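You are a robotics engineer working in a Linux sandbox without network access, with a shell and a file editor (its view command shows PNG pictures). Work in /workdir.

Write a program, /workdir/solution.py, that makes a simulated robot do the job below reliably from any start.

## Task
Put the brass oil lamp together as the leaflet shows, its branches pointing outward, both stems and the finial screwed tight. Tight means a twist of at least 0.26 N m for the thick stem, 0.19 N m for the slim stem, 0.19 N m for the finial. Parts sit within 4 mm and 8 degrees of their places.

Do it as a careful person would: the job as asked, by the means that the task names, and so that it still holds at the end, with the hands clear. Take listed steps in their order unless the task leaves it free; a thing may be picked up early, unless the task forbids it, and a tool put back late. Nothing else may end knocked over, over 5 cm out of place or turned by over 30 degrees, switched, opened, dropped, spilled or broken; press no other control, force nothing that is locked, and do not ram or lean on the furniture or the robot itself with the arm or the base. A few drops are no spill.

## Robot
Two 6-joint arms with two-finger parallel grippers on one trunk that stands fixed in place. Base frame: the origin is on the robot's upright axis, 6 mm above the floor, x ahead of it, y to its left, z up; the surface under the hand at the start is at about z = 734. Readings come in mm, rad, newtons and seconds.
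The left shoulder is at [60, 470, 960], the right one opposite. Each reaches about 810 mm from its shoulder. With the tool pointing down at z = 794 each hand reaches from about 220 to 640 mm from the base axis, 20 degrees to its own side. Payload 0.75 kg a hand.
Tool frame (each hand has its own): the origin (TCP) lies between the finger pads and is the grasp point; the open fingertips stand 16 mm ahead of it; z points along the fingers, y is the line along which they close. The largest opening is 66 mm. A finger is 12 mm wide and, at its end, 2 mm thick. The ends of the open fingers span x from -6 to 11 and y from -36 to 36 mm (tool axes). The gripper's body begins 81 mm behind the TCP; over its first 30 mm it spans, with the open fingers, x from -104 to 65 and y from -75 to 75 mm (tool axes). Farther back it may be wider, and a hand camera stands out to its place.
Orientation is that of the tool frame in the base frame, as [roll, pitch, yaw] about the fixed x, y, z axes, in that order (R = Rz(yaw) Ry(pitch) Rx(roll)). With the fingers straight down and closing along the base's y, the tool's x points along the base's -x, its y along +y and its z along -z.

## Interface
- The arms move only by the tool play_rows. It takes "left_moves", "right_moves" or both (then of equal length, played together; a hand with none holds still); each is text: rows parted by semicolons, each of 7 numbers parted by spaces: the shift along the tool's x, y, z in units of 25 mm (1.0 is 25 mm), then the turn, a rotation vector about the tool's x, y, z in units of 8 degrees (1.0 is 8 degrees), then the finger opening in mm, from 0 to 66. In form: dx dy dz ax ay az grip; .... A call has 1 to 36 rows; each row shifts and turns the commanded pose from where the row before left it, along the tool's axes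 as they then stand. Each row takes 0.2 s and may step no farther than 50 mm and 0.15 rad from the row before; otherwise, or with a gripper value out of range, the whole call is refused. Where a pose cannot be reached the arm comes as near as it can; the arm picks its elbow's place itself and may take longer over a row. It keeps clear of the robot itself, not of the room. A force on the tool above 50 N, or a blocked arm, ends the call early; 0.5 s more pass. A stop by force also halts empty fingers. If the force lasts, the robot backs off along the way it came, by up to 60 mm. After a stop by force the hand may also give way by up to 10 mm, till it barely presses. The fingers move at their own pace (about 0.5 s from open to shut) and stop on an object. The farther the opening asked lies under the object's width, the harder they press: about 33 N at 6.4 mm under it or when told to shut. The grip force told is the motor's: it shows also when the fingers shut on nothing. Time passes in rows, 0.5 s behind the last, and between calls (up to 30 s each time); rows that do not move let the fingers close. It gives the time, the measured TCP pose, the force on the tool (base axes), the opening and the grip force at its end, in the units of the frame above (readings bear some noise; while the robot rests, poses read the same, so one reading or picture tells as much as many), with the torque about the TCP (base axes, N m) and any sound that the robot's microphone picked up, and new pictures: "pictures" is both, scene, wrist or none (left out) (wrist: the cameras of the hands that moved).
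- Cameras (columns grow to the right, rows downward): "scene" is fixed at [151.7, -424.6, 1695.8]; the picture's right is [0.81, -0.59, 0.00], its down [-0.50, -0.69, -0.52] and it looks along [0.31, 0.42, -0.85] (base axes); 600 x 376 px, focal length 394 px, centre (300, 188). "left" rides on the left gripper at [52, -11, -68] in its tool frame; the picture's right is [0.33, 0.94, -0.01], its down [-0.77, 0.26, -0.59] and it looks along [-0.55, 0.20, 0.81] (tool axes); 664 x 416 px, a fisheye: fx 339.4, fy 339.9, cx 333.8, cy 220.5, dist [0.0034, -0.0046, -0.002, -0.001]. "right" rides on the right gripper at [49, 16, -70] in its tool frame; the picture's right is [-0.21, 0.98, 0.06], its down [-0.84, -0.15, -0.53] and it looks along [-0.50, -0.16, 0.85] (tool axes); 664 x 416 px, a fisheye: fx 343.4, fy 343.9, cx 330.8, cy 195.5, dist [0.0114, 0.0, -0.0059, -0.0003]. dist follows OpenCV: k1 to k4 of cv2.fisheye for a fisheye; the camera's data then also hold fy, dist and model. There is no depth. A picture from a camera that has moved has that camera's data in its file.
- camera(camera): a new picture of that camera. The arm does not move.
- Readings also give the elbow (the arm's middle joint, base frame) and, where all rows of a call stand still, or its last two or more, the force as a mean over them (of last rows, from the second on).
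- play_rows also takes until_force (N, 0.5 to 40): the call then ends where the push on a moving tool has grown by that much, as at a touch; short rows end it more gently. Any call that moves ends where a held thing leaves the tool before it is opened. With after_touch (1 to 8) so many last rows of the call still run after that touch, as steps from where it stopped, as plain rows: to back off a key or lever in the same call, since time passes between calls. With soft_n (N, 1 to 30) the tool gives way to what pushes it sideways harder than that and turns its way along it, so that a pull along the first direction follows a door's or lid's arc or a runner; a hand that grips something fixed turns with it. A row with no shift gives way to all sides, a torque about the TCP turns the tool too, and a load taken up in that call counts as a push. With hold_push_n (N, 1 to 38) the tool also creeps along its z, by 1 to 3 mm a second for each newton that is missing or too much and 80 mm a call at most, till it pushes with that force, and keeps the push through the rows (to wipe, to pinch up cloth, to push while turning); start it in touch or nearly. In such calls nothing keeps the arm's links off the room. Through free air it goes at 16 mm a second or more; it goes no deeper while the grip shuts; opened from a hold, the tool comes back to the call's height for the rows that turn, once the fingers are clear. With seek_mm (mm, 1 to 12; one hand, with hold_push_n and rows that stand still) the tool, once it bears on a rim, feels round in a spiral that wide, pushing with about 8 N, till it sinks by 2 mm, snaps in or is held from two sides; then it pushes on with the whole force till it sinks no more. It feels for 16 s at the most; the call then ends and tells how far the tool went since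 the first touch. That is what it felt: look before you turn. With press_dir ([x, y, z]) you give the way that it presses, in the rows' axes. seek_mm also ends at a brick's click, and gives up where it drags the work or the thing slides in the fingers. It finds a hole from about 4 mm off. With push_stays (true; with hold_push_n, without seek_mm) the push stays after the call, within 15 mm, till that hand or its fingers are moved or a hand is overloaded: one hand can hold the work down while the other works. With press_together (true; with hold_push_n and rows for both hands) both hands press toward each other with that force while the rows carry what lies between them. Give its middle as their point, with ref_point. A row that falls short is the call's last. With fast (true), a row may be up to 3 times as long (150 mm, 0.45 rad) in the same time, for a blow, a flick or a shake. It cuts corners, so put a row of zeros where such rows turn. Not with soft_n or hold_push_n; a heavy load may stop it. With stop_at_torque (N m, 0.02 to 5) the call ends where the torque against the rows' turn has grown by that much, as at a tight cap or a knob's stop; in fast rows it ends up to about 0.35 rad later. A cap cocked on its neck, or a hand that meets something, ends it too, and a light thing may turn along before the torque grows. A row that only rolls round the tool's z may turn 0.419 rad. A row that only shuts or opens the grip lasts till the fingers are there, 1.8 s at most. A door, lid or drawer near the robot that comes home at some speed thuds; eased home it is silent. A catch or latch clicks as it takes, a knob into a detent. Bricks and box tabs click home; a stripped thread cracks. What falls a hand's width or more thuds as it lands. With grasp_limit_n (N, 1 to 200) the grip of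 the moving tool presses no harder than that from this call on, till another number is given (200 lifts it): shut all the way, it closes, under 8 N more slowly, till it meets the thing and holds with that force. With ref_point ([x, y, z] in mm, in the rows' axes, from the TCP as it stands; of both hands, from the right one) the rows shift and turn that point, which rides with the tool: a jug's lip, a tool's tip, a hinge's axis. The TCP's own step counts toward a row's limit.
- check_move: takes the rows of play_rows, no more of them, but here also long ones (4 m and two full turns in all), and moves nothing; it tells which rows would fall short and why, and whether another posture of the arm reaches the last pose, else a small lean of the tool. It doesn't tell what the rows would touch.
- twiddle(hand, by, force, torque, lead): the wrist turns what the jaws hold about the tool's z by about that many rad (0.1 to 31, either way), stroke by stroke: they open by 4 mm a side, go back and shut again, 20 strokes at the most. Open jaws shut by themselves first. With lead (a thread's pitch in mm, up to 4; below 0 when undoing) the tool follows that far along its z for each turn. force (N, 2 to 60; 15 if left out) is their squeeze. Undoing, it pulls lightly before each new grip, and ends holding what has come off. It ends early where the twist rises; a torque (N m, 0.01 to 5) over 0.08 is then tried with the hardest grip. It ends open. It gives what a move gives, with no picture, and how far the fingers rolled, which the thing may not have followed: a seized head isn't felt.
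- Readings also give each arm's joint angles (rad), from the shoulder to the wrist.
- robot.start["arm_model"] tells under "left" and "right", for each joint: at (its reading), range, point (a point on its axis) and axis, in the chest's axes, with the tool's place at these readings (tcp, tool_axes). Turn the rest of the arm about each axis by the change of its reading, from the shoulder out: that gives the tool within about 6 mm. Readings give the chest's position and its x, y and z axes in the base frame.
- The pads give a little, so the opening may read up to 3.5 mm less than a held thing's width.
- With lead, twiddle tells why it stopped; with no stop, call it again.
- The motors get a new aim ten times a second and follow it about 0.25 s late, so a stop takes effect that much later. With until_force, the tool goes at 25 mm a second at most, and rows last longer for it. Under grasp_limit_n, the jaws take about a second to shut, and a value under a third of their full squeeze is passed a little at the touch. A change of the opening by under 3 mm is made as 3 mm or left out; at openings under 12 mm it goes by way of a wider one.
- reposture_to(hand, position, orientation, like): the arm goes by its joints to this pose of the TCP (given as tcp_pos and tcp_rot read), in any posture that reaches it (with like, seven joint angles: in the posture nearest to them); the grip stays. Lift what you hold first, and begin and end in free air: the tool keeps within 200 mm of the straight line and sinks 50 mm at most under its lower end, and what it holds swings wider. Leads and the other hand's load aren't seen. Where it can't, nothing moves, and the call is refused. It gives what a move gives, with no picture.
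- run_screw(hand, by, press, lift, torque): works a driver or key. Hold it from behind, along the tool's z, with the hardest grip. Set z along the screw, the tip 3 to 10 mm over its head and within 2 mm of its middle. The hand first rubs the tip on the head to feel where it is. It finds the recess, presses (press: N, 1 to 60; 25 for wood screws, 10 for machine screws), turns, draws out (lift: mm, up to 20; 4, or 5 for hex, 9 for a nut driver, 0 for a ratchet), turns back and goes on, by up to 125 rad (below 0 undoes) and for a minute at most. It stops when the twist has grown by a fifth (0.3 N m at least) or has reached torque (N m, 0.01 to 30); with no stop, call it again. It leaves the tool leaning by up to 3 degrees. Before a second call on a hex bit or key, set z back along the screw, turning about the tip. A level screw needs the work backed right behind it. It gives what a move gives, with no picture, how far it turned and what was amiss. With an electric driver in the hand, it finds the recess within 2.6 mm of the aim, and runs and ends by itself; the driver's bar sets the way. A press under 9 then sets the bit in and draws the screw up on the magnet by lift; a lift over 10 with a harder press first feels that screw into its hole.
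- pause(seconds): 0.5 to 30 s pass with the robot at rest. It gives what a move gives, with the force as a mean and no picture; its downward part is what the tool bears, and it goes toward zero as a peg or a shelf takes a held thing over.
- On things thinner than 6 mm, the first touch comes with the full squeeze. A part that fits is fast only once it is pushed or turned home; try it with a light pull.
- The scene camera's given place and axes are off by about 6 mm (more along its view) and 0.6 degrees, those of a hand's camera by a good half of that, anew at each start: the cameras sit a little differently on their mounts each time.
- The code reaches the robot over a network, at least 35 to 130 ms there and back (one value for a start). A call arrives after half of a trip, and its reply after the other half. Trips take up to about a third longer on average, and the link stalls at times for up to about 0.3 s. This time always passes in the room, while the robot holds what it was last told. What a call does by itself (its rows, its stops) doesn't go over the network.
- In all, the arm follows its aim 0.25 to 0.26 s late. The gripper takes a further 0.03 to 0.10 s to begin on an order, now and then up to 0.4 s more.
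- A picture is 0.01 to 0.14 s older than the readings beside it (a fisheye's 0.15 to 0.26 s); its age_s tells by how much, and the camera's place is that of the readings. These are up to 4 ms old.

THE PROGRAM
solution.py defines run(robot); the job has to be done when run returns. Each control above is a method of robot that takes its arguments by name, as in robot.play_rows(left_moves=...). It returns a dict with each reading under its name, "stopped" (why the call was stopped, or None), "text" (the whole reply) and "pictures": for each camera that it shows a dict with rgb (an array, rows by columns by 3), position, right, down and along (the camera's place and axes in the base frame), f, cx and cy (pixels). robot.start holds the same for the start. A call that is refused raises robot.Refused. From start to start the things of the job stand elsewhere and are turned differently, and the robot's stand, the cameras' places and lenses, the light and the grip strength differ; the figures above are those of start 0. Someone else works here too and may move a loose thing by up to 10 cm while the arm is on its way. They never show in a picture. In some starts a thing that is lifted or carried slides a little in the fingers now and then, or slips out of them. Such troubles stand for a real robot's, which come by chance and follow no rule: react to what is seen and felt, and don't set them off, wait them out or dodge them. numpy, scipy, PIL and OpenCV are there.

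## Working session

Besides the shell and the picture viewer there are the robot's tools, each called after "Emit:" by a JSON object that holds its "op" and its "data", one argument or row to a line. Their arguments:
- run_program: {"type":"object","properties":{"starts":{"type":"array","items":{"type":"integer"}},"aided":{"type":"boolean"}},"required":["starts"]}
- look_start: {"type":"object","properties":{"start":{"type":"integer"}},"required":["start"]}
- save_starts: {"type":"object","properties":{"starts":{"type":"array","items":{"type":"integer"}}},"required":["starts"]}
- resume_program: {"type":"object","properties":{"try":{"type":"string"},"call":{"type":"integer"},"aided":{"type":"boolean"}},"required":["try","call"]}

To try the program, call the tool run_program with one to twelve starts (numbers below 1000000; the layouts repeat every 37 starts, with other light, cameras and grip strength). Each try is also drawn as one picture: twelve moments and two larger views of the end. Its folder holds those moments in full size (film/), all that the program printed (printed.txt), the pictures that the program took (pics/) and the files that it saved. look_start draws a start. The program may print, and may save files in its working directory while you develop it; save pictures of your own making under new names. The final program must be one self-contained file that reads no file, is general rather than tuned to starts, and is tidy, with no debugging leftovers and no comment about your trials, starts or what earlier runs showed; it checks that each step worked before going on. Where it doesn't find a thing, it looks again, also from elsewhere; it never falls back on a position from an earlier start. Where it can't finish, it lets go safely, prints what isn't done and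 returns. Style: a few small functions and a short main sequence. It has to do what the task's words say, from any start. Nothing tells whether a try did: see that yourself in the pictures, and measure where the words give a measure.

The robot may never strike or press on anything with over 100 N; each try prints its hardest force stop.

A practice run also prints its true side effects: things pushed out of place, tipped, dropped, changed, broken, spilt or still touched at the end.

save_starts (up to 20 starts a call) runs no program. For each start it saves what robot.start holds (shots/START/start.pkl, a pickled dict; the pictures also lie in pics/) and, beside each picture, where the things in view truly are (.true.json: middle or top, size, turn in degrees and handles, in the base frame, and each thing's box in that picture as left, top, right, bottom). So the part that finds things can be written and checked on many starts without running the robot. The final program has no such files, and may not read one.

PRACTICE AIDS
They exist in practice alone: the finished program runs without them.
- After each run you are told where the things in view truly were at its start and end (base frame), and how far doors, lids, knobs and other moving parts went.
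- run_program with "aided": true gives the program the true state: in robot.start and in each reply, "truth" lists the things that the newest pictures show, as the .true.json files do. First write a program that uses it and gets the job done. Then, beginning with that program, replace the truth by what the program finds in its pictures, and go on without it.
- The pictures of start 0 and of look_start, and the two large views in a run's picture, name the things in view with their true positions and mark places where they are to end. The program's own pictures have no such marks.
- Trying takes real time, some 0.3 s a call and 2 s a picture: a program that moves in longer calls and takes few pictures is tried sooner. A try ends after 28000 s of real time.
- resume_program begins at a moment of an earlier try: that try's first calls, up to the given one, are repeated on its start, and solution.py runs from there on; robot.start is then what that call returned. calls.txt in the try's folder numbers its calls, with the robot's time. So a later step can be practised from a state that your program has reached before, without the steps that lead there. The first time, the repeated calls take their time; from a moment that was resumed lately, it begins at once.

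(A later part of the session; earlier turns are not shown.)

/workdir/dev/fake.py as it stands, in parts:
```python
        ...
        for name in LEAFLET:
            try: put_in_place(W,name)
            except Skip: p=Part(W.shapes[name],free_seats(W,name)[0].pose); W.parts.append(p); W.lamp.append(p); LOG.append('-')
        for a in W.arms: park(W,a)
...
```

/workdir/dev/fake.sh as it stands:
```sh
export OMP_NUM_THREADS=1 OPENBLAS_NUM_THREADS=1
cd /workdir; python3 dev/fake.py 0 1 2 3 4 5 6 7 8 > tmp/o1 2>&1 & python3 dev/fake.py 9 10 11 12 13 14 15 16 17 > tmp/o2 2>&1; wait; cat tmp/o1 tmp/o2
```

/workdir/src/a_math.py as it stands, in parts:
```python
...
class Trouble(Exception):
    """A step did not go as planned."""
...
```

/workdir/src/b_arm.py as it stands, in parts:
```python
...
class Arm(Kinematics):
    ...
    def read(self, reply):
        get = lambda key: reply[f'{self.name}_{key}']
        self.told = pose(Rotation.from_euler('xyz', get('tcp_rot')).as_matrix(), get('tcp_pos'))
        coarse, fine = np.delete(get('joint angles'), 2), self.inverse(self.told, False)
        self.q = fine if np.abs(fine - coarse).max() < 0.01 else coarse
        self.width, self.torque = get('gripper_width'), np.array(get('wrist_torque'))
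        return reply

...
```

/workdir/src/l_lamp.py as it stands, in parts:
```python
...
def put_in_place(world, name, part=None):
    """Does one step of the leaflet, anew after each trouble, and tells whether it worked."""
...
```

```bash
cd /workdir && cat src/l_lamp.py src/k_hands.py
```

```text
# ---------------------------------------------------------------- building the lamp


def drag(world, arm, target):
    """Slides the held part over the table, which bears its weight, and leaves it there."""
    held, arm.held = arm.held, None
    try:
        for _ in range(3):
            arm.slide(shift((target - arm.tool[:3, 3]) * [1, 1, 0]) @ arm.forward(arm.goal), 8, free=False)
    finally:
        arm.held = held
        let_go(world, arm, OPEN)


def place_foot(world):
    """Slides the foot, which is too heavy to lift, to where both arms can work on it."""
    search(world, 'foot')
    foot = world.loose('foot')[0]
    world.site = lamp_spot(world, foot) if world.site is None else world.site
    arm = world.nearest(world.site + (foot.middle - world.site) / 2)
    park(world, world.other(arm))
    views = examine(world, arm, foot)
    way = (world.site - foot.middle) * [1, 1, 0]
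    if norm(way) < 14 + 4 * world.doubt:
        world.lamp.append(foot)
        return foot
    options = grasps(foot.shape).ravel()
    ends = np.array([foot.pose, shift(way) @ foot.pose])[:, None] @ options.pose
    costs = access(world, arm, ends, options.opening, 2).sum(0) + np.nan_to_num(np.ptp(arm.inverse(ends), axis=0)).sum(-1)
    options = best_first(options, costs - 2 * np.abs(ends[0, :, :3, 1] @ unit(way)))
    if not len(options):
        raise Trouble('the foot cannot be grasped')
    seize(world, arm, foot, options[0], views)
    drag(world, arm, arm.tool[:3, 3] + way)


def sight(world, arm, seat, views):
    """Measures the lamp and the held part together, and tells whether the views show that part."""
    views = [*views, snap(world, arm)]
    part = arm.carried()
    measure(world, views, [seat.carrier], ([part], arm.tool, IN_HAND))
    debug('  in hand', to_twist(inv(arm.tool) @ part.pose @ inv(arm.held.pose)), 'off', to_twist(inv(seat.home(part)) @ part.pose)[:5], 'like %.2f %.2f' % tuple(likeness(p, views, [part, *world.parts]) for p in (part, seat.carrier)), 'lamp', world.lamp[0].pose[:3, 3])  # DEV
    keep_fit(world, views, part)  # DEV
    if max(likeness(mounted, views, [part, *world.parts]) for mounted in world.lamp) < 0.2:
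        spot_lamp(world, watch(world, world.other(arm), seat, seat.carrier, 2))
        raise Trouble('the lamp is not where it was')
    seen = likeness(part, views, world.parts) >= 0
    if seen:
        arm.held.pose = inv(arm.tool) @ part.pose
    return seen


def lower(arm, seat, home):
    """Lowers the held part onto its seat. A thread that catches may stop the arm with its jerk."""
    shape = arm.held.shape
    try:
        arm.slide(shift((seat.depth + 12) * Z) @ home, 3)
        arm.creep(shift((seat.depth - 1) * Z) @ home, apply(arm.held.pose, shape.skin[:, 2].min() * Z))
        arm.sink(seat.depth, 3)
        debug('  sunk', (arm.tool - home)[:3, 3], 'lean %.0f' % np.degrees(np.arccos(-0.9999 * home[2, 2])))  # DEV
        for push in 7, 10:
            if shape.name not in TIGHT and 1.5 < (left := (arm.tool - home)[2, 3]) < seat.depth - 2:
                arm.wiggle(left, push)
                debug('  wiggled', (arm.tool - home)[:3, 3])  # DEV
    except Trouble:
        if arm.has_lost_hold:
            raise
        arm.give_way()


def is_home(arm, seat, patience):
    """Whether the held part is on its seat or on the start of its thread, which for the finial is the stud's very tip."""
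    off = (arm.carried().pose - seat.pose)[:3, 3]
    aside, height = norm(off[:2]), off[2]
    if seat.name not in TIGHT:
        return aside < 8 and height < 2.5
    centred = seat.name == 'finial' and aside < 1.6 + 0.6 * patience
    return aside < 8 and height < seat.depth + 3 and (height < 0.78 * seat.depth or centred or arm.is_fast())


def insert(world, arm):
    """Brings the held part onto a free seat while the other hand's camera watches from the side."""
    helper, shape = world.other(arm), arm.held.shape
    seats, tools, costs = seat_options(world, arm, shape, hold(arm), 2)
    best = np.unravel_index(costs.argmin(), costs.shape)
    seat, home = seats[best[0]], tools[best]
    come_to(world, arm, shift((seat.depth + 20) * Z) @ home, Z, 20)
    for attempt in range(4):
        arm.slide(shift((seat.depth + 18) * Z) @ home, 8)
        seen = sight(world, arm, seat, watch(world, helper, seat, arm.carried(), 2))
        home = shift(world.chance.normal(0, 0.4 * attempt, 3) * [1, 1, 0]) @ seat.home(arm.carried()) @ inv(arm.held.pose)
        if not seen or np.isinf(access(world, arm, home[None], arm.width + 4, 3)):
            raise Trouble(f'the {shape.name} has shifted in the hand')
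        lower(arm, seat, home)
        sight(world, arm, seat, [snap(world, helper)])
        if is_home(arm, seat, attempt):
            return seat
        arm.slide(shift((seat.depth + 28 - (arm.tool - home)[2, 3]) * Z) @ arm.tool, 8)
        home = seat.home(arm.carried()) @ inv(arm.held.pose)
    raise Trouble(f'the {shape.name} does not go onto its seat')


def inspect(world, part):
    """Tells how high a part of the lamp sits over its seat. If it is not there, it counts as loose again."""
    arm, seat, views = world.builder, part.seat, []
    park(world, world.other(arm))
    for count in 2, 1:
        part.pose = seat.home(part)
        views = watch(world, arm, seat, part, count, views)
        spot_lamp(world, views)
        measure(world, views, [seat.carrier], ([part], part.pose, ANYWHERE / 2))
        off, score = to_twist(inv(seat.home(part)) @ part.pose), likeness(part, views, world.parts)
        debug('  inspect', part.name, off, round(score, 2), 'lamp', world.lamp[0].pose[:3, 3])  # DEV
        keep_fit(world, views)  # DEV
        if score > 0.1 and norm(off[:2]) < 3.5 and norm(off[3:5]) < 0.14 and off[2] < 3 + seat.depth * (part.name in TIGHT):
            part.pose = seat.home(part)
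            return off[2]
    world.lamp.remove(part)
    raise Trouble(f'the {part.name} does not sit on its seat')


def grip_upright(world, part, roll):
    """Closes the nearer hand from above on a part of the lamp, its wrist rolled about so far."""
    arm, table = world.builder, grasps(part.shape)
    options = table[:, table.cost[0].argmin()].copy()
    options.pose, options.opening = shift(3 * Z) @ options.pose, OPEN
    grasp = options[np.abs(arm.inverse(part.pose @ options.pose)[:, 5] * arm.signs[5] - roll).argmin()]
    park(world, world.other(arm))
    come_to(world, arm, part.pose @ grasp.pose, Z, 60)
    close_on(world, arm, part, grasp)
    return arm, (part.pose @ grasp.pose)[2, 3]


def tighten(arm, needed, idle):
    """Turns on, pressing the lamp onto the table so that it stays behind, and tells whether the torque was reached."""
    for push in 4, 10, 18:
        arm.twist(0.15, push)
        torque = np.mean([arm.twist(0.02, push) for _ in range(4)]) - idle
        debug('  tighten', push, round(torque, 2), round(idle, 2))  # DEV
        if torque < 0.1 or torque > needed + 0.09:
            break
    return torque > needed


def screw(world, part):
    """Screws a part of the lamp down in strokes until it is tight."""
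    arm, height = grip_upright(world, part, -ROLL_RANGE)
    width, torques = arm.width, [0.1] * 3
    for _ in range(18):
        places = []
        while arm.roll < ROLL_RANGE - 0.5:
            torques.append(arm.twist(0.6, 3))
            places.append(arm.tool[:3, 3])
            if torques[-1] > np.median(torques) + 0.13 and arm.roll < ROLL_RANGE - 0.5:
                debug('  stroke', np.array(torques[-len(places):]))  # DEV
                if tighten(arm, TIGHT[part.name], np.median(torques)):
                    return let_go(world, arm, OPEN)
        debug('  stroke', np.array(torques[-len(places):]), np.mean(places, 0), np.ptp(places, axis=0), arm.width)  # DEV
        axis = np.array([*np.mean(places, 0)[:2], height])
        arm.give_way()
        arm.jaws(OPEN)
        arm.slide(frame(axis + 12 * Z, -Z, arm.tool[:3, 1]))
        arm.twist(-ROLL_RANGE - arm.roll, free=True)
        arm.creep(frame(axis, -Z, arm.tool[:3, 1]), step=3)
        arm.jaws(0)
        if abs(arm.width - width) > 3:
            raise Trouble(f'the {part.name} has left its stud')
    raise Trouble(f'the {part.name} does not get tight')


def turn_lamp(world):
    """Turns the lamp by its slim stem if the hub's sockets lie awkwardly for the arm."""
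    arm, hub, stem = world.builder, *world.lamp[3:]
    angle = (np.pi / 4 - socket_bearing(world, hub.pose)) % (np.pi / 2)
    if abs(angle - np.pi / 4) < 0.35:
        grip_upright(world, stem, 0)
        arm.twist(angle)
        let_go(world, arm, OPEN)
        for part in world.lamp:
            part.pose = shift(stem.middle) @ turn(2, -angle) @ shift(-stem.middle) @ part.pose
        spot_lamp(world, watch(world, arm, hub.seat, hub, 2))
        debug('  turned', round(angle, 2), np.arctan2(*((hub.middle - arm.shoulder) @ hub.pose[:3, :2])[::-1]) % (np.pi / 2))  # DEV


def can_seat(world, arm, name):
    return arm.held.name == name and len(seatable(world, arm, arm.held.shape, hold(arm), 2))


def mount(world, name):
    """Takes a part to its seat and returns it or, if it can't get there as it is held, takes it to a better place."""
    if world.lamp[-1].name == 'slim stem' and not world.doubt:
        turn_lamp(world)
    arm = fetch(world, name)
    for _ in range(2):
        if arm.held.name == name and not can_seat(world, arm, name) and (plan := plan_handover(world, arm, arm.held.shape, hold(arm))):
            arm = hand_over(world, arm, *plan[1:])
    if not can_seat(world, arm, name):
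        return set_down(world, arm)
    seat = insert(world, arm)
    part = let_go(world, arm, arm.grasp.opening)
    part.seat = seat
    world.lamp.append(part)
    return part


def secure(world, part):
    """Makes sure that a part sits on its seat, and screws it tight if it has a thread."""
    if part.seat:
        inspect(world, part)
    if part.name in TIGHT:
        screw(world, part)
        if inspect(world, part) > 2.5:
            raise Trouble(f'the {part.name} is not down yet')


def free_hands(world):
    """After a trouble, sets down what the hands still hold and notes where they lost something."""
    for arm in sorted(world.arms, key=lambda arm: bool(arm.held)):
        if arm.has_lost_hold:
            world.lost.append(arm.tool[:3, 3])
            arm.held = None
        if arm.held:
            retreat(world, arm, Z)
            set_down(world, arm)
        elif arm.grip < OPEN:
            let_go(world, arm, min(arm.width + 12, OPEN))
        elif clearance(world, arm, arm.q) < 12:
            retreat(world, arm, -arm.tool[:3, 2])


def put_in_place(world, name, part=None):
    """Does one step of the leaflet, anew after each trouble, and tells whether it worked."""
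    for attempt in range(14):
        world.doubt = attempt // 2
        checkpoint(world, name)  # DEV
        try:
            free_hands(world)
            if part not in world.lamp:
                part = place_foot(world) if name == 'foot' else mount(world, name)
            if part in world.lamp:
                secure(world, part)
                return True
        except (Trouble, ValueError) as trouble:
            print(f'{name}: {trouble}; trying again')
            on_trouble(world)  # DEV
    return False


LEAFLET = ['foot', 'drip dish', 'thick stem', 'hub', 'slim stem', *['branch'] * 4, *['cup'] * 4, 'spouted dish', 'finial']


def build(world):
    for step, name in enumerate(LEAFLET):
        if not put_in_place(world, name):
            return print('Not done:', ', '.join(LEAFLET[step:]))
    if not all(put_in_place(world, 'cup', part) for part in list(world.lamp) if part.name == 'cup'):
        print('Not done: a cup has come off again')


def clear_hands(world):
    for _ in range(3):
        try:
            free_hands(world)
            return [park(world, arm) for arm in world.arms]
        except Trouble as trouble:
            print(f'The hands are not clear yet: {trouble}')


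def run(robot):
    world = find_bench(robot)
    if world is None:
        return print('Not done:', ', '.join(LEAFLET))
    build(world)
    clear_hands(world)
# ---------------------------------------------------------------- taking and leaving parts


def come_to(world, arm, T, way, least):
    travel(world, arm, arm.inverse(stand_off(world, arm, T, way, least)))


def let_go(world, arm, opening):
    """Opens the hand, which leaves its part to the world, and draws it back."""
    part = arm.held and arm.carried()
    arm.held = None
    arm.give_way()
    arm.jaws(opening)
    world.parts += [part] if part else []
    retreat(world, arm, -arm.tool[:3, 2])
    arm.grip = OPEN
    return part


def close_on(world, arm, part, grasp):
    T, arm.grip = part.pose @ grasp.pose, grasp.opening
    arm.slide(T @ shift(-28 * Z), 8)
    arm.creep(T, 10 * Z, 4)
    arm.jaws(0)
    debug('  seize', arm.name, part, 'width', arm.width, round(grasp.width, 1), 'tool z', T[:3, 2], 'at', grasp.pose[:3, 3].round())  # DEV
    if not -3.5 < arm.width - grasp.width < 4.5:
        let_go(world, arm, grasp.opening)
        raise Trouble(f'the fingers missed the {part.name}')


def seize(world, arm, part, grasp, views):
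    """Closes a hand on a part, after a last look that it is still there."""
    T = part.pose @ grasp.pose
    come_to(world, arm, T, -T[:3, 2], 60)
    confirm(world, part, [*views, snap(world, arm)])
    close_on(world, arm, part, grasp)
    world.parts.remove(part)
    held = inv(arm.tool) @ part.pose
    arm.held = Part(part.shape, shift(-(held @ grasp.pose)[1, 3] * Y) @ held)
    arm.grasp = grasp.copy()
    arm.grasp.width = arm.width


def pick(world, arm, part, grasp, views):
    park(world, world.other(arm))
    seize(world, arm, part, grasp, views if views[0].arm is arm else examine(world, arm, part))
    retreat(world, arm, Z)


def set_down(world, arm):
    """Lowers the held part till it rests in a free place."""
    park(world, world.other(arm))
    rest = best_rest(world, arm, arm.carried(), hold(arm), 2)[2]
    if rest is None:
        raise Trouble(f'there is no place for the {arm.held.name}')
    come_to(world, arm, rest @ inv(arm.held.pose), Z, 30)
    part = arm.carried()
    settle([([part], arm.tool, IN_HAND / 2)], [snap(world, arm)])
    debug('  in hand', to_twist(inv(arm.tool) @ part.pose @ inv(arm.held.pose)))  # DEV
    arm.held.pose = inv(arm.tool) @ part.pose
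    T = rest @ inv(arm.held.pose)
    arm.slide(shift(12 * Z) @ T, 8)
    arm.sink((arm.tool - T)[2, 3] + 1, 1)
    debug('  set down', (arm.tool - T)[:3, 3])  # DEV
    let_go(world, arm, arm.grasp.opening)


def hand_over(world, giver, meeting, grasp):
    taker = world.other(giver)
    travel(world, giver, giver.inverse(meeting))
    part = giver.carried()
    world.parts.append(part)
    try:
        seize(world, taker, part, grasp, examine(world, taker, part))
    finally:
        world.parts = [other for other in world.parts if other is not part]
    giver.held = None
    let_go(world, giver, giver.grasp.opening)
    park(world, giver)
    return taker


def ways_to_take(world, part, squeeze_by):
    return {arm: found for arm in world.arms if len(found := pick_options(world, arm, part, squeeze_by))}


def in_the_way(world, wanted):
    """The loose parts that keep the hands from their best grasps on the wanted ones."""
    bare = copy.copy(world)
    for part in wanted:
        bare.parts = [*world.lamp, part]
        for arm, options in ways_to_take(bare, part, 3).items():
            balls = arm_balls(arm, arm.inverse(part.pose @ options[0].pose), options[0].opening)
            yield from (other for other in world.loose() if other is not part and (other.distance(balls[:, :3]) < balls[:, 3] + 8).any())


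def fetch(world, name):
    """Picks up such a part, or else one that lies in its way, and tells the arm."""
    search(world, name)
    wanted = world.loose(name)
    for parts, squeeze_by in (wanted, 0), (wanted, 3), (in_the_way(world, wanted), 3), (wanted, 6):
        ranked = [(min(found[0].cost for found in options.values()), part)
                  for part in parts if (options := ways_to_take(world, part, squeeze_by))]
        for _, part in sorted(ranked, key=lambda pair: pair[0]):
            arm = world.nearest(part.middle)
            park(world, world.other(arm))
            views = examine(world, arm, part)
            if plan := plan_pick(world, part, ways_to_take(world, part, squeeze_by), part.name == name):
                pick(world, plan[0], part, plan[1], views)
                return plan[0]
    raise Trouble(f'the {name} cannot be grasped')
```

```bash
cd /workdir && python3 - <<'E'
s=open('dev/fake.py').read()
s=s.replace("            try: put_in_place(W,name)\n","            try:\n                if not put_in_place(W,name): raise Trouble()\n")
open('dev/fake.py','w').write(s)
E
timeout 570 sh dev/fake.sh | cut -c1-700
```

```text
(no output)
```

```bash
cd /workdir && cat src/b_arm.py src/h_motion.py src/j_watch.py
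```

```text
# ---------------------------------------------------------------- the arms

JOINT_AXES = (2, 1, 1, 2, 1, 2)
LINKS = ((0, 0, 0), (0, 0, 0), (59.55, 0, 300), (0, 0, 200), (0, 0, 100), (0, 0, 199.7))
JOINT_LOW = np.array([-1.75, -1.0, 0.36, -2.3, 0.2, -2.95])
JOINT_HIGH = np.array([1.75, 1.19, 2.7, 2.3, 2.14, 2.95])
PARK = np.array([0, 0, 1.7, 0, 1.4, 0])
OPEN = 66
PLAY = np.array([3.5, 10, 6, 2, 2, 5]) * 1e-3
SOFTNESS = 1e-3 / np.array([100, 265, 227, 70, 70, 10])
SAG = np.array([0, 2.7, 2.1, 8, 8, 30]) * 1e-6
LINK_WEIGHTS = ((1, (20, 0, 200), 7.8), (2, (0, 0, 120), 3.9), (3, (0, 0, 50), 3.9),
                (4, (0, 0, 50), 2.0), (5, (-10, 0, -100), 5.9))


class Kinematics:
    """One arm's links, with the errors of its joint readings, base and camera mount."""

    def __init__(self, name):
        self.name = name
        side = -1 if name == 'left' else 1
        self.signs = np.array([side, 1, 1, side, 1, side])
        self.shoulder = np.array([60, -470 * side, 960.0])
        self.set_errors(np.zeros(18))

    def set_errors(self, errors):
        self.errors = errors
        self.base = shift(self.shoulder) @ from_twist(errors[12:])

    def frames(self, q, true=True):
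        T = self.base if true else shift(self.shoulder)
        q = (q + self.errors[:6] * true) * self.signs
        out = []
        for k in range(6):
            step = turn(JOINT_AXES[k], q[..., k])
            step[..., :3, 3] = LINKS[k]
            T = T @ step
            out.append(T)
        return out

    def forward(self, q, true=True):
        return self.frames(q, true)[-1]

    def inverse(self, T, true=True):
        """Joint readings for tool poses; NaN beyond the reach."""
        T = inv(self.base if true else shift(self.shoulder)) @ T
        wrist = T[..., :3, 3] - LINKS[5][2] * T[..., :3, 2]
        upper, lower, crook = np.hypot(59.55, 300), 300, np.arctan2(59.55, 300)
        with np.errstate(invalid='ignore'):
            bend = np.arccos((norm(wrist) ** 2 - upper ** 2 - lower ** 2) / (2 * upper * lower))
        yaw = np.arctan2(wrist[..., 1], wrist[..., 0])
        lift = np.arccos(wrist[..., 2] / norm(wrist)) - crook
        lift = lift - np.arctan2(lower * np.sin(bend), upper + lower * np.cos(bend))
        M = turn(1, -lift - bend - crook) @ turn(2, -yaw) @ T
        twist, pitch = np.arctan2(M[..., 1, 2], M[..., 0, 2]), np.arccos(np.clip(M[..., 2, 2], -1, 1))
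        M = turn(1, -pitch) @ turn(2, -twist) @ M
        q = np.stack([yaw, lift, bend + crook, twist, pitch, np.arctan2(M[..., 1, 0], M[..., 0, 0])], -1)
        return q * self.signs - self.errors[:6] * true

    def jacobian(self, q, link=5, point=(0, 0, 0)):
        """Shift and turn of a point on a link for each joint's turn: (..., joint, 6)."""
        frames = self.frames(q)
        at = apply(frames[link], point)
        rows = []
        for k, T in enumerate(frames):
            axis = T[..., :3, JOINT_AXES[k]] * self.signs[k] * (k <= link)
            rows.append(np.concatenate([np.cross(axis, at - T[..., :3, 3]), axis], -1))
        return np.stack(rows, -2)


def in_range(q, slack=0):
    return ((q > JOINT_LOW - slack) & (q < JOINT_HIGH + slack)).all(-1)


class Arm(Kinematics):
    """Drives one soft arm, aiming ahead of its sag, its load and its joints' friction."""

    def __init__(self, name, robot):
        super().__init__(name)
        self.robot = robot
        self.read(robot.start)
        picture = robot.start['pictures'][name]
        self.lens, self.told_mount = Lens(picture), inv(self.told) @ camera_pose(picture)
        self.grip, self.held, self.grasp = OPEN, None, None
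        self.lean = np.zeros(6)
        self.relax()

    def read(self, reply):
        get = lambda key: reply[f'{self.name}_{key}']
        self.told = pose(Rotation.from_euler('xyz', get('tcp_rot')).as_matrix(), get('tcp_pos'))
        coarse, fine = np.delete(get('joint angles'), 2), self.inverse(self.told, False)
        self.q = fine if np.abs(fine - coarse).max() < 0.01 else coarse
        self.width, self.torque = get('gripper_width'), np.array(get('wrist_torque'))
        return reply

    @property
    def tool(self):
        return self.forward(self.q)

    @property
    def mount(self):
        return self.told_mount @ from_twist(self.errors[6:12])

    @property
    def has_lost_hold(self):
        return self.held and self.width < self.grasp.width - 3

    def carried(self):
        """The held part, placed in the room."""
        return Part(self.held.shape, self.tool @ self.held.pose)

    def lead(self, q, push=0.0):
        """How far the joints' aim has to lie from q for the arm to stay there and push down."""
        weight = sum(w * self.jacobian(q, link, at)[..., 2] for link, at, w in LINK_WEIGHTS)
        load = self.held.shape.weight if self.held else 0
        return SAG * weight + SOFTNESS * self.jacobian(q)[..., 2] * (load - push)

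    def relax(self):
        """In free air the readings show where the aim is."""
        self.goal = self.q
        self.aim = self.q + self.lead(self.q) + PLAY * self.lean

    def play(self, aims, **options):
        poses = self.forward(np.vstack([self.aim, aims]), False)
        poses = np.concatenate([poses[:1], *(between(A, B, 48, 0.145) for A, B in zip(poses, poses[1:]))])
        steps = to_twist(inv(poses[:-1]) @ poses[1:]) / np.repeat([25, np.radians(8)], 3)
        rows = [' '.join(f'{v:.5f}' for v in (*step, self.grip)) for step in steps]
        self.aim = aims[-1]
        for first in range(0, len(rows), 36):
            moves = {self.name + '_moves': ';'.join(rows[first:first + 36])}
            try:
                reply = self.read(self.robot.play_rows(**moves, **options))
            except self.robot.Refused as refusal:
                self.relax()
                raise Trouble(f'a move was refused ({refusal})')
            if reply['stopped'] or 'out of reach' in reply['text']:
                self.goal = self.aim = self.q
                raise Trouble(reply['stopped'] or 'out of reach')

    def follow(self, path, push=0.0, free=True, rest=1, **options):
        path = np.array(path)
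        if np.isnan(path).any():
            raise Trouble('out of reach')
        aims = path + self.lead(path, np.reshape(push, (-1, 1)))
        for aim, q in zip(aims, path):
            self.lean = np.clip(self.lean + (q - self.goal) / 0.0015, -1, 1)
            self.goal = q
            aim += PLAY * self.lean
        self.play(np.vstack([aims] + [aims[-1]] * rest), **options)
        if free and norm((self.tool - self.forward(self.goal))[:3, 3]) > 30:
            self.give_way()
            self.relax()
            raise Trouble('the arm is held up')
        if free:
            self.relax()

    def give_way(self):
        """Stays where the arm is, without pressing on anything."""
        self.goal, self.lean = self.q, np.zeros(6)
        self.follow([self.goal], free=False)

    def go(self, *waypoints):
        path, last = [], self.goal
        for q in waypoints:
            probe = self.forward(np.linspace(last, q, 13))
            steps = to_twist(inv(probe[:-1]) @ probe[1:])
            count = 12 * max(norm(steps[:, :3]).max() / 35, norm(steps[:, 3:]).max() / 0.115)
            path.extend(np.linspace(last, q, int(count) + 2)[1:])
            last = q
        self.follow(path)

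    def slide(self, T, step=15, **options):
        self.follow(self.inverse(between(self.forward(self.goal), T, step)), **options)

    def jaws(self, width, **options):
        self.grip = width
        self.play(np.array([self.aim] * 2), **options)

    def picture(self):
        self.read(self.robot.pause(seconds=0.5))
        return View(self, self.robot.camera(camera=self.name)['pictures'][self.name])

    def creep(self, T, point=(0, 0, 0), step=2.5):
        """Goes on to T in short steps; the wrist keeps a point of the tool on its line."""
        start, target = apply(self.tool, point), apply(T, point)
        way = -Z if abs(unit(target - start)[2]) > 0.93 else T[:3, 2]
        count = max(1, int(round((target - start) @ way / step)))
        trace = []  # DEV
        for left in range(count, 0, -1):
            miss = target - apply(self.tool, point)
            trace.append(-miss)  # DEV
            goal = self.inverse(shift(way * (miss @ way) / left) @ self.forward(self.goal))
            across = np.eye(3) - np.outer(way, way)
            levers = across @ self.jacobian(self.q, point=point)[3:5, :3].T
            gain = max(0.45, 0.9 - 0.2 * (count - left))
            goal[3:5] += gain * np.linalg.solve(levers.T @ levers + 1000 * np.eye(2), levers.T @ miss)
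            self.lean[np.abs(goal - self.goal) < 2e-4] = 0
            self.follow([goal], free=False, rest=0)
        debug('   creep', ' '.join('%.1f,%.1f,%.1f' % tuple(e) for e in trace[-1:] + [apply(self.tool, point) - target]))  # DEV

    def sink(self, depth, push):
        """Lowers the tool by a depth or till it is held up, and then lets what is under it bear its load and a push."""
        for _ in range(count := int(max(depth, 0) / 4) + 1):
            self.slide(shift(-depth / count * Z) @ self.forward(self.goal), free=False, rest=0)
            if (self.tool - self.forward(self.goal))[2, 3] > 4:
                break
        self.follow([self.goal], self.held.shape.weight + push, free=False)

    def wiggle(self, depth, push):
        """Pushes the held part down while rocking it, so that it doesn't stay wedged."""
        angles, sizes = 0.8 * np.arange(18), 0.04 * np.sin(np.linspace(0, np.pi, 18))
        rocked = turn(0, sizes * np.cos(angles)) @ turn(1, sizes * np.sin(angles)) @ turn(2, sizes * np.sin(0.6 * angles))
        path = self.inverse(shift(-np.linspace(0, depth * Z, 18)) @ self.carried().pose @ rocked @ inv(self.held.pose))
        self.follow(path, self.held.shape.weight + push, free=False)

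    def is_fast(self):
        """Turns the held part in a little, and tells whether it then withstands a light pull."""
        self.give_way()
        self.slide(self.carried().pose @ turn(2, -0.15) @ inv(self.held.pose), push=3, free=False)
        height = self.tool[2, 3]
        self.follow([self.goal], -6, free=False)
        fast = self.tool[2, 3] < height + 3
        debug('  pulled', round(self.tool[2, 3] - height, 1))  # DEV
        self.give_way()
        return fast

    @property
    def roll(self):
        return self.goal[5] * self.signs[5]

    def twist(self, angle, push=0.0, free=False, rest=0):
        """Rolls the tool about its z, and tells the torque against that."""
        turned = self.goal + [0, 0, 0, 0, 0, angle * self.signs[5]]
        self.follow(np.linspace(self.goal, turned, int(abs(angle) / 0.11) + 2)[1:], push, free, rest)
        return -self.torque @ self.told[:3, 2]
# ---------------------------------------------------------------- moving clear of things

UPPER_ARM = np.array([(0, 0, 0, 90)] + [(0, 0, z, 46) for z in range(100, 300, 60)])
FOREARM = np.array([(0, 0, 0, 52)] + [(0, 0, z, 30) for z in range(60, 261, 40)])
JOINT_LEVERS = np.array([500, 450, 300, 150, 150, 60])


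def arm_balls(arm, q, width):
    """The arm's balls, its fingers' last: (..., ball, 4)."""
    frames = arm.frames(q)
    palm = np.vstack([[*apply(arm.mount, -10 * Z), 17], PALM])
    return np.concatenate([move_balls(frames[1], UPPER_ARM), move_balls(frames[2], FOREARM),
                           move_balls(frames[5], palm), move_balls(frames[5], finger_balls(width))], -2)


def laden_balls(arm, q):
    balls = arm_balls(arm, q, arm.width)
    if arm.held:
        return np.concatenate([balls, move_balls(arm.forward(q) @ arm.held.pose, arm.held.shape.balls)], -2)
    return balls


def gaps_around(world, balls, others):
    """Each of an arm's balls' distance to the world and to other balls; below 0 where the hand meets its own arm."""
    limbs, palm = np.split(balls, len(UPPER_ARM) + len(FOREARM) + np.array([0, len(PALM) - 1]), -2)[:2]
    limbs, palm = limbs[..., None, :], palm[..., None, :, :]
    folded = (norm((limbs - palm)[..., :3]) < (limbs + palm)[..., 3] + 3).any((-1, -2))
    gaps = np.minimum(world.distance(balls[..., :3]), ball_distance(balls[..., :3], others)) - balls[..., 3]
    return np.where(folded[..., None], -20, gaps)


def clearance(world, arm, q, aloof=0):
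    """The room around the arm and its load; to be near the table counts as tight."""
    other, balls = world.other(arm), laden_balls(arm, q)
    gaps = gaps_around(world, balls, laden_balls(other, other.q) + [0, 0, 0, aloof])
    return np.minimum(gaps, (balls[..., 2] - balls[..., 3] - world.height) / 3).min(-1)


def way_is_free(world, arm, corners, room):
    path = np.vstack([np.linspace(a, b, int(np.abs(b - a) @ JOINT_LEVERS / 25) + 2) for a, b in zip(corners, corners[1:])])
    gaps, gone = clearance(world, arm, path), np.r_[0, np.cumsum(np.abs(np.diff(path, axis=0)) @ JOINT_LEVERS)]
    needed = np.minimum(gaps[0] + room * gone / 300, gaps[-1] + room * (gone[-1] - gone) / 300) - 2
    return (gaps > np.minimum(needed, room)).all()


def length(*corners):
    return norm(np.diff(corners, axis=0) * JOINT_LEVERS).sum()


def ways_out(world, arm, q, toward, room):
    """Some roomy poses to which the arm gets straight from q."""
    chance = np.random.default_rng(0)
    strays = chance.normal([0, -0.4, 0, 0, 0, 0], [0.3, 0.3, 0.4, 0.5, 0.4, 0.5], (200, 6)) * chance.uniform(0.3, 1, (200, 1))
    poses = np.clip(q + chance.random((200, 1)) * chance.random((200, 6)) * (toward - q) + strays, JOINT_LOW, JOINT_HIGH)
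    poses = poses[clearance(world, arm, poses) > room]
    return itertools.islice((via for via in poses if way_is_free(world, arm, [q, via], room)), 10)


def detours(world, arm, ends, room):
    yield []
    yield from (np.maximum(ends - [0, lift, 0, 0, 0, 0], JOINT_LOW) for lift in (0.1, 0.2, 0.3, 0.45))
    pairs = itertools.product(ways_out(world, arm, *ends, room), ways_out(world, arm, *ends[::-1], room))
    yield from sorted(pairs, key=lambda pair: length(ends[0], *pair, ends[1]))


def route(world, arm, goal):
    """Joint poses through which the arm gets to a goal without touching anything, or None."""
    for room in 25, 12:
        for detour in detours(world, arm, np.array([arm.goal, goal]), room):
            if way_is_free(world, arm, [arm.goal, *detour, goal], room):
                return [*detour, goal]


def travel(world, arm, goal):
    corners = None if np.isnan(goal).any() else route(world, arm, goal)
    if corners is None:
        raise Trouble('there is no free way')
    arm.go(*corners)


def park(world, arm):
    if np.abs(arm.q - PARK).max() > 0.15:
        travel(world, arm, PARK)


def stand_off(world, arm, T, way, least=20):
    """The nearest pose on a line from T at which the hand has room."""
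    poses = shift(np.arange(0, 160, 10)[:, None] * way) @ T
    q = arm.inverse(poses)
    count = max(1, np.cumprod(in_range(q, 0.015)).sum())
    gaps = clearance(world, arm, np.nan_to_num(q[:count]))
    gaps = gaps[:np.cumprod(gaps > np.minimum(np.maximum.accumulate(gaps) - 6, 4)).sum()]
    return poses[(np.minimum(gaps, 15) + np.minimum(np.arange(len(gaps)) * 10, least)).argmax()]


def retreat(world, arm, way):
    arm.slide(stand_off(world, arm, arm.forward(arm.goal), way), 10)


def snap(world, arm):
    view = arm.picture()
    world.screen(view)
    keep_view(world, view)  # DEV
    return view


def hindrance(world, arm, eyes, points, focus):
    """For each eye, the share of the points that it sees through or against anything but the parts in focus."""
    rays, other = unit(points - eyes[:, None]), world.other(arm)
    along = np.linspace(points, eyes[:, None], 16)[1:]
    hidden = np.minimum(ball_distance(along, arm_balls(other, other.q, other.width)), world.ground_distance(along)).min(0) < 0
    for part in set(world.parts) - set(focus):
        hidden |= part.passing(eyes[:, None], rays) < 0
    return hidden.mean(1)


def look(world, arm, points, focus=(), taken=(), slopes=(45, 60, 80), distances=(160, 210, 280)):
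    """A view of some points from a side that the views taken so far lack."""
    middle = points.mean(0)
    bearing, slope, distance = grid(circle(18), np.radians(slopes), distances).T
    sights = turn(2, bearing) @ turn(1, slope + np.pi / 2)
    eyes = middle - distance[:, None] * sights[:, :3, 2]
    costs = distance / 100 + 4 * hindrance(world, arm, eyes, points, focus)
    costs = costs + sum(4 * (sights[:, :3, 2] @ unit(middle - view.eye)) ** 4 for view in taken)
    rolls = turn(2, circle(16)) @ turn(0, -0.28)
    cameras = (shift(eyes) @ sights)[:, None] @ rolls
    framed = at(arm.lens.opening(arm.mount, OPEN), arm.lens.project(apply(inv(cameras), points))).mean(-1)
    q = arm.inverse(cameras @ inv(arm.mount))
    costs = (costs[:, None] - 5 * framed + np.abs(q - arm.q) @ JOINT_LEVERS / 700)[in_range(q)]
    q = q[in_range(q)][np.argsort(costs)[:600]]
    for goal in q[clearance(world, arm, q, 20) > 18][:40:4]:
        corners = route(world, arm, goal)
        if corners:
            arm.go(*corners)
            return snap(world, arm)
    raise Trouble('there is no place to look from')


def look_around(world, arm, points, count, focus=(), taken=(), **options):
    views = list(taken)
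    for _ in range(count):
        views.append(look(world, arm, points, focus, views, **options))
    return views
# ---------------------------------------------------------------- keeping track of the parts

# Joint poses from which a hand's camera sees its half of the table from many sides.
SURVEY = np.array([
    (0.4, -0.1, 2.2, 0.1, 1.1, 0.0), (0.6, -0.3, 2.3, -0.3, 0.9, 0.8), (0.9, 0.8, 0.7, 0.2, 1.7, 1.0),
    (1.0, 0.9, 0.7, -0.5, 1.2, 2.7), (-0.1, 0.8, 0.9, 0.7, 1.8, 1.7), (0.1, 0.7, 1.1, 0.9, 1.8, 0.3),
    (0.3, 0.8, 1.0, -0.7, 1.8, -1.9), (0.6, 0.8, 0.9, -0.9, 1.6, -2.7), (0.8, 0.6, 1.0, -0.4, 1.1, -2.5),
    (0.5, 0.5, 1.4, 0.0, 0.7, -2.2), (0.4, 0.0, 2.1, 0.3, 0.9, -1.5)])
OUTER_SURVEY = np.array([(0.3, -0.1, 2.2, -0.5, 0.6, -1.5), (0, 0.6, 1.1, 0.2, 1.7, -2.7), (0, 0.6, 1.2, 0.7, 1.3, 2.4)])
IN_HAND = np.array([3, 1.5, 3, 0.03, 0.1, 0.04])
ON_TABLE = np.array([5, 5, 2, 0.006, 0.006, 0.15])
ON_SEAT = np.array([0.5, 0.6, 0.5, 0.03, 0.02, 0.02])
SEEN = 0.45


def tour(arm, poses, lift):
    for q in poses:
        arm.go(q + [0, -lift, lift, 0, 0, 0])
        yield arm.picture()


def scan(arm, lift):
    """Views of an arm's half of the table, the last ones from as far out as its board leaves room for."""
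    views = list(tour(arm, SURVEY, lift))
    arm.lens.learn_colours(views)
    _, y, _ = spot_board([view.classify() for view in views])
    views += [view.classify() for view in tour(arm, OUTER_SURVEY - [np.clip((abs(y) - 160) / 500, 0, 0.5), 0, 0, 0, 0, 0], lift)]
    arm.go(PARK)
    return views


def survey(arms, lift):
    """Looks over the table with both hands, calibrates the arms on it and finds the parts."""
    for arm in arms:
        arm.set_errors(np.zeros(18))
        arm.go(PARK)
    views = [view for arm in arms for view in scan(arm, lift)]
    bench, matched = calibrate(arms, views)
    debug('bench', bench, matched)  # DEV
    if matched < 0.2:
        raise Trouble('the boards were not found')
    for view in views:
        view.place()
    world = World(arms, bench, views)
    for view in views:
        world.screen(view)
        keep_view(world, view)  # DEV
    recognise(world, views, [200, -720], [800, 720])
    return world


def find_bench(robot):
    arms = [Arm(name, robot) for name in ('left', 'right')]
    for lift in 0, 0.12, 0.24:
        try:
            return survey(arms, lift)
        except (Trouble, ValueError) as trouble:
            print(f'{trouble}; looking again from higher up')


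def skin_of(*parts):
    return np.vstack([apply(part.pose, part.shape.balls[:12, :3]) for part in parts])


def forget_gone(world, views):
    """Drops the loose parts that the views show not to be in their place."""
    for part in world.loose():
        near = [view for view in views if view.share(part) > 0.7 and norm(view.eye - part.middle) < 300]
        if len(near) > 1 and likeness(part, near, world.parts) < 0.2 and refit(part, near, world.parts) < 0.35:
            debug('  gone', part)  # DEV
            world.parts.remove(part)


def comb(world, spot):
    """Looks at a spot from all sides and brings the world up to date around it."""
    arm = world.nearest(spot)
    park(world, world.other(arm))
    points = [*spot[:2], world.height + 30] + apply(turn(2, circle(8)), 40 * X)
    views = look_around(world, arm, points, 6, world.loose(), distances=(210, 280))
    forget_gone(world, views)
    recognise(world, views, spot[:2] - 170, spot[:2] + 170)


def search(world, name):
    """Looks for missing parts where one was lost and where stray brass showed, and for a needed one all over the table."""
    hints, world.hints = world.hints, world.hints[:0]
    while len(hints) and len(world.lost) < 5:
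        world.lost.insert(0, hints[::4][(cdist(hints[::4], hints) < 30).sum(1).argmax()])
        hints = hints[norm(hints - world.lost[0]) > 110]
    while world.lost and world.missing():
        comb(world, world.lost.pop())
    world.lost = []
    for spot in grid([380, 580], [0, -230, 230, -460, 460], [world.height]):
        if not world.loose(name):
            comb(world, spot)
    if not world.loose(name):
        raise Trouble(f'no {name} is to be seen')


def confirm(world, part, views):
    """Fits a loose part to close views, and forgets it if they don't all show it."""
    score = refit(part, views, world.parts)
    if part.name == 'branch':
        twin = Part(part.shape, part.pose @ shift(world.scale * np.array([73, 0, 5])) @ turn(1, np.pi))
        twin_score = refit(twin, views, set(world.parts) - {part})
        score, part.pose = (twin_score, twin.pose) if twin_score > score else (score, part.pose)
    elif part.pose[2, 2] > 0.997:
        part.pose = frame(part.middle, Z, part.pose[:3, 1]) @ shift(-part.shape.middle)
    debug('  confirm', part, round(score, 2), round(likeness(part, views[-1:], world.parts), 2))  # DEV
    if score < SEEN or likeness(part, views[-1:], world.parts) < -0.1:
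        world.parts.remove(part)
        world.lost.append(part.middle)
        raise Trouble(f'the {part.name} is not where it was')


def examine(world, arm, part):
    views = look_around(world, arm, skin_of(part), 2, [part])
    confirm(world, part, views)
    return views


def watch(world, arm, seat, part, count, taken=()):
    """Views from the side of a seat on the lamp and of the part that is meant for it."""
    points = np.vstack([skin_of(part), apply(seat.pose, grid([-6, 6], [-6, 6], [-8, 15]))])
    return look_around(world, arm, points, count, [seat.carrier, part], taken, slopes=(10, 22, 34), distances=(170, 215, 280))


def measure(world, views, rattling=(), *bodies):
    """Fits the lamp to views, and with it further bodies and those of some parts that have play in their seats."""
    foot, apart = world.lamp[0], [part for parts, *_ in bodies for part in parts]
    foot.pose = frame(foot.pose[:3, 3], Z, foot.pose[:3, 1])
    lamp = [part for part in world.lamp if part not in apart]
    for part in lamp[1:]:
        part.pose = part.seat.home(part)
    settle([(lamp, foot.pose, ON_TABLE), *bodies], views, blurs=(4, 3, 2.4, 1.8, 1.3), most=60)
    own = [([part], part.pose, ON_SEAT) for part in rattling if part.name == 'branch']
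    lamp = [part for part in lamp if all(part not in parts for parts, *_ in own)]
    settle([(lamp, foot.pose, ON_TABLE), *own, *bodies], views, blurs=(1.8, 1.3, 1, 0.7, 0.5, 0.5))


def move_lamp(world, views, moves, scores):
    move = moves[np.argmax(scores)]
    for part in world.lamp:
        part.pose = move @ part.pose
    measure(world, views)


def spot_lamp(world, views):
    """Shifts and turns the lamp to where the views show it."""
    column = world.lamp[:5]
    points = np.vstack([apply(part.pose, part.shape.skin[:60] - part.shape.normals[:60]) for part in column])
    steps = grid(*[np.arange(-112, 113, 4)] * 2, [0])
    marks = np.array([at(view.marks, view.project(steps[:, None] + points)) for view in views])
    move_lamp(world, views, shift(steps), np.minimum(marks, 3 * marks).mean((0, 2)) - norm(steps) / 1000)
    turns = column[0].pose @ turn(2, np.linspace(-0.8, 0.8, 17)) @ inv(column[0].pose)
    lamps = [[Part(part.shape, T @ part.pose) for part in world.lamp] for T in turns]
    move_lamp(world, views, turns, [sum(likeness(part, views, lamp) for part in lamp if part.shape.symmetry < 5) for lamp in lamps])
```

```bash
cd /workdir && ps aux | grep fake | head; cat tmp/o1 tmp/o2 | cut -c1-600
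```

```text
agent     7432  0.0  0.0   4320  2692 ?        S    04:35   0:00 grep fake
0 d=[501, 627] | fo: l23 | fo: | dr: l0 I0 | th: l51@29 I40 l0@31 | hu: l0 I0 | sl: l40@51 I50 l0@52 | br: r38@70 S90(540,-30) | br: r20@19!-1 I92 | br: r24@51!1 I85 | br: r3@55 S90(450,-479) | br: r0@38 S90(449,-479) | br: r0@42 S90(479,-480) | br: r0@36 S90(509,-450) | br: r0@0 S90(450,-480) | br: r0@36 S90(450,-480) | br: r0@52 S90(510,-480) | br: r0@0 S90(449,-480) | br: r23@38 S90(539,-479) | br: r0@45 S90(450,-479) | br: r23@51 S90(510,-450) | br: r0@42 S90(540,-480) | br: r0@23 S90(450,-479) | br: r0@73 S90(480,-480) FAILED n=780 sim=1156 cpu=109s
1 d=[514, 614] | fo: l60 | fo: | dr: l0 I0 | th: l49@30 I40 l0@32 | hu: l11 I11 | sl: l39@51 I50 l0@53 | br: r23@21 I17 | br: r4@74 S90(509,-90) | br: r23@28!1 I77 | br: r23@39 S90(509,-90) | br: r23@39 S90(509,-90) | br: r23@29 S90(509,-60) | br: r23@29!-0 S90(600,-149) | br: l40@42 S90(540,299) | br: l23@22 I92 | br: r23@39 S90(510,-89) | br: r23@39 S90(509,-90) | br: r0@46 S90(510,-120) | br: r0@0 S90(510,-89) | br: r23@0 S90(540,-89) | br: r23@37 S90(509,-89) | br: r23@0 S90(509,-119) | br: r23@0 S90(539,-89) | br: r0@0 S90(480,-119) | br: r0@0 S90(479,-120) | br: r23@0 S90(540,-120) | br:
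2 d=[501, 627] | fo: l50 | fo: | dr: l18 I2 | th: l53@27!0 I40 l0@29 | hu: l0 I0 | sl: l37@49!-1 I80 l0@48 | br: r14@16 S90(420,-120) | br: r23@38 I75 | br: r1@68!0 S90(419,-120) | br: r0@33 S90(419,-120) | br: r0@0 S90(450,-89) | br: r0@0 S90(419,-119) | br: r0@0 S90(420,-120) | br: l40@0 S90(540,390) | br: l23@41!1 I75 | br: r14@68!0 S90(420,-120) | br: r0@33 S90(419,-120) | br: r0@35 S90(420,-120) | br: r0@35 S90(450,-90) | br: l40@29 S90(539,539) | br: l0@42 S90(509,600) | br: l0@0 S90(479,629) | br: l0@0 S90(479,599) | br: l0@51 S90(509,630) | br: l0@39 S90(480,600) | br: l0@42 S90(510,60
9 d=[675, 503] | fo: r30 | fo: | dr: l25 I40 | th: l40@28 I50 r0@30 | hu: l40 I40 | sl: l41@49 I50 r0@50 | br: r7@17 I1 | br: r4@17!0 I90 | br: r20@68!1 S90(510,-660) | br: r0@17 I90 | br: - | cu: r0 I2 | cu: r0 I2 | cu: r23 I21 | cu: r23 I21 | sp: l40 I40 | fi: l25@13!0 I80 r0@14 n=777 sim=1255 cpu=26s
10 d=[501, 627] | fo: l23 | fo: | dr: l0 I0 | th: l39@27 I50 l0@29 | hu: l0 I0 | sl: l9@49 I111 l0@48 | br: r11@20 I18 | br: r7@17 S42(509,-60) | br: r17@20 S43(570,60) | br: r42@17 S49(509,-59) | br: r22@61 S90(630,-89) | br: r40@17 S49(509,-29) | br: r49@19 S68(480,-90) | br: l50@0 S90(479,630) | br: l0@39 I90 | br: r40@17 S42(509,-60) | br: r57@19 S49(510,-59) | br: l45@34 I74 | br: r23@61 S90(479,-90) | br: r0@33 S90(480,-89) | br: r0@0 S90(480,-89) | br: r0@0 S90(480,-90) | br: r0@35 S90(480,-89) | br: r0@35 S90(480,-89) | br: r23@21 S90(509,-59) | br: r23@25 S90(480,-89) | br: r23@36 S90
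11 d=[505, 642] | fo: l23 | fo: | dr: l0 I0 | th: l49@30 I40 l0@32 | hu: l0 I0 | sl: l51@51 I40 l0@53 | br: r25@17 I32 | br: r41@20 I47 | br: r23@39!0 S90(540,-60) | br: r23@0 S90(539,-59) | br: r23@0 S90(539,-60) | br: r23@0 S90(539,-60) | br: r23@0 S90(539,-59) | br: r23@0 S90(539,-60) | br: r23@0 S90(540,-30) | br: r23@0 S90(540,-30) | br: r23@71 S90(540,-59) | br: r23@0 S90(540,-59) | br: r23@46 S90(569,-59) | br: r23@71 S90(539,-60) | br: r23@29 S90(540,-29) | br: r23@44 S90(539,-59) FAILED n=753 sim=1141 cpu=89s
```

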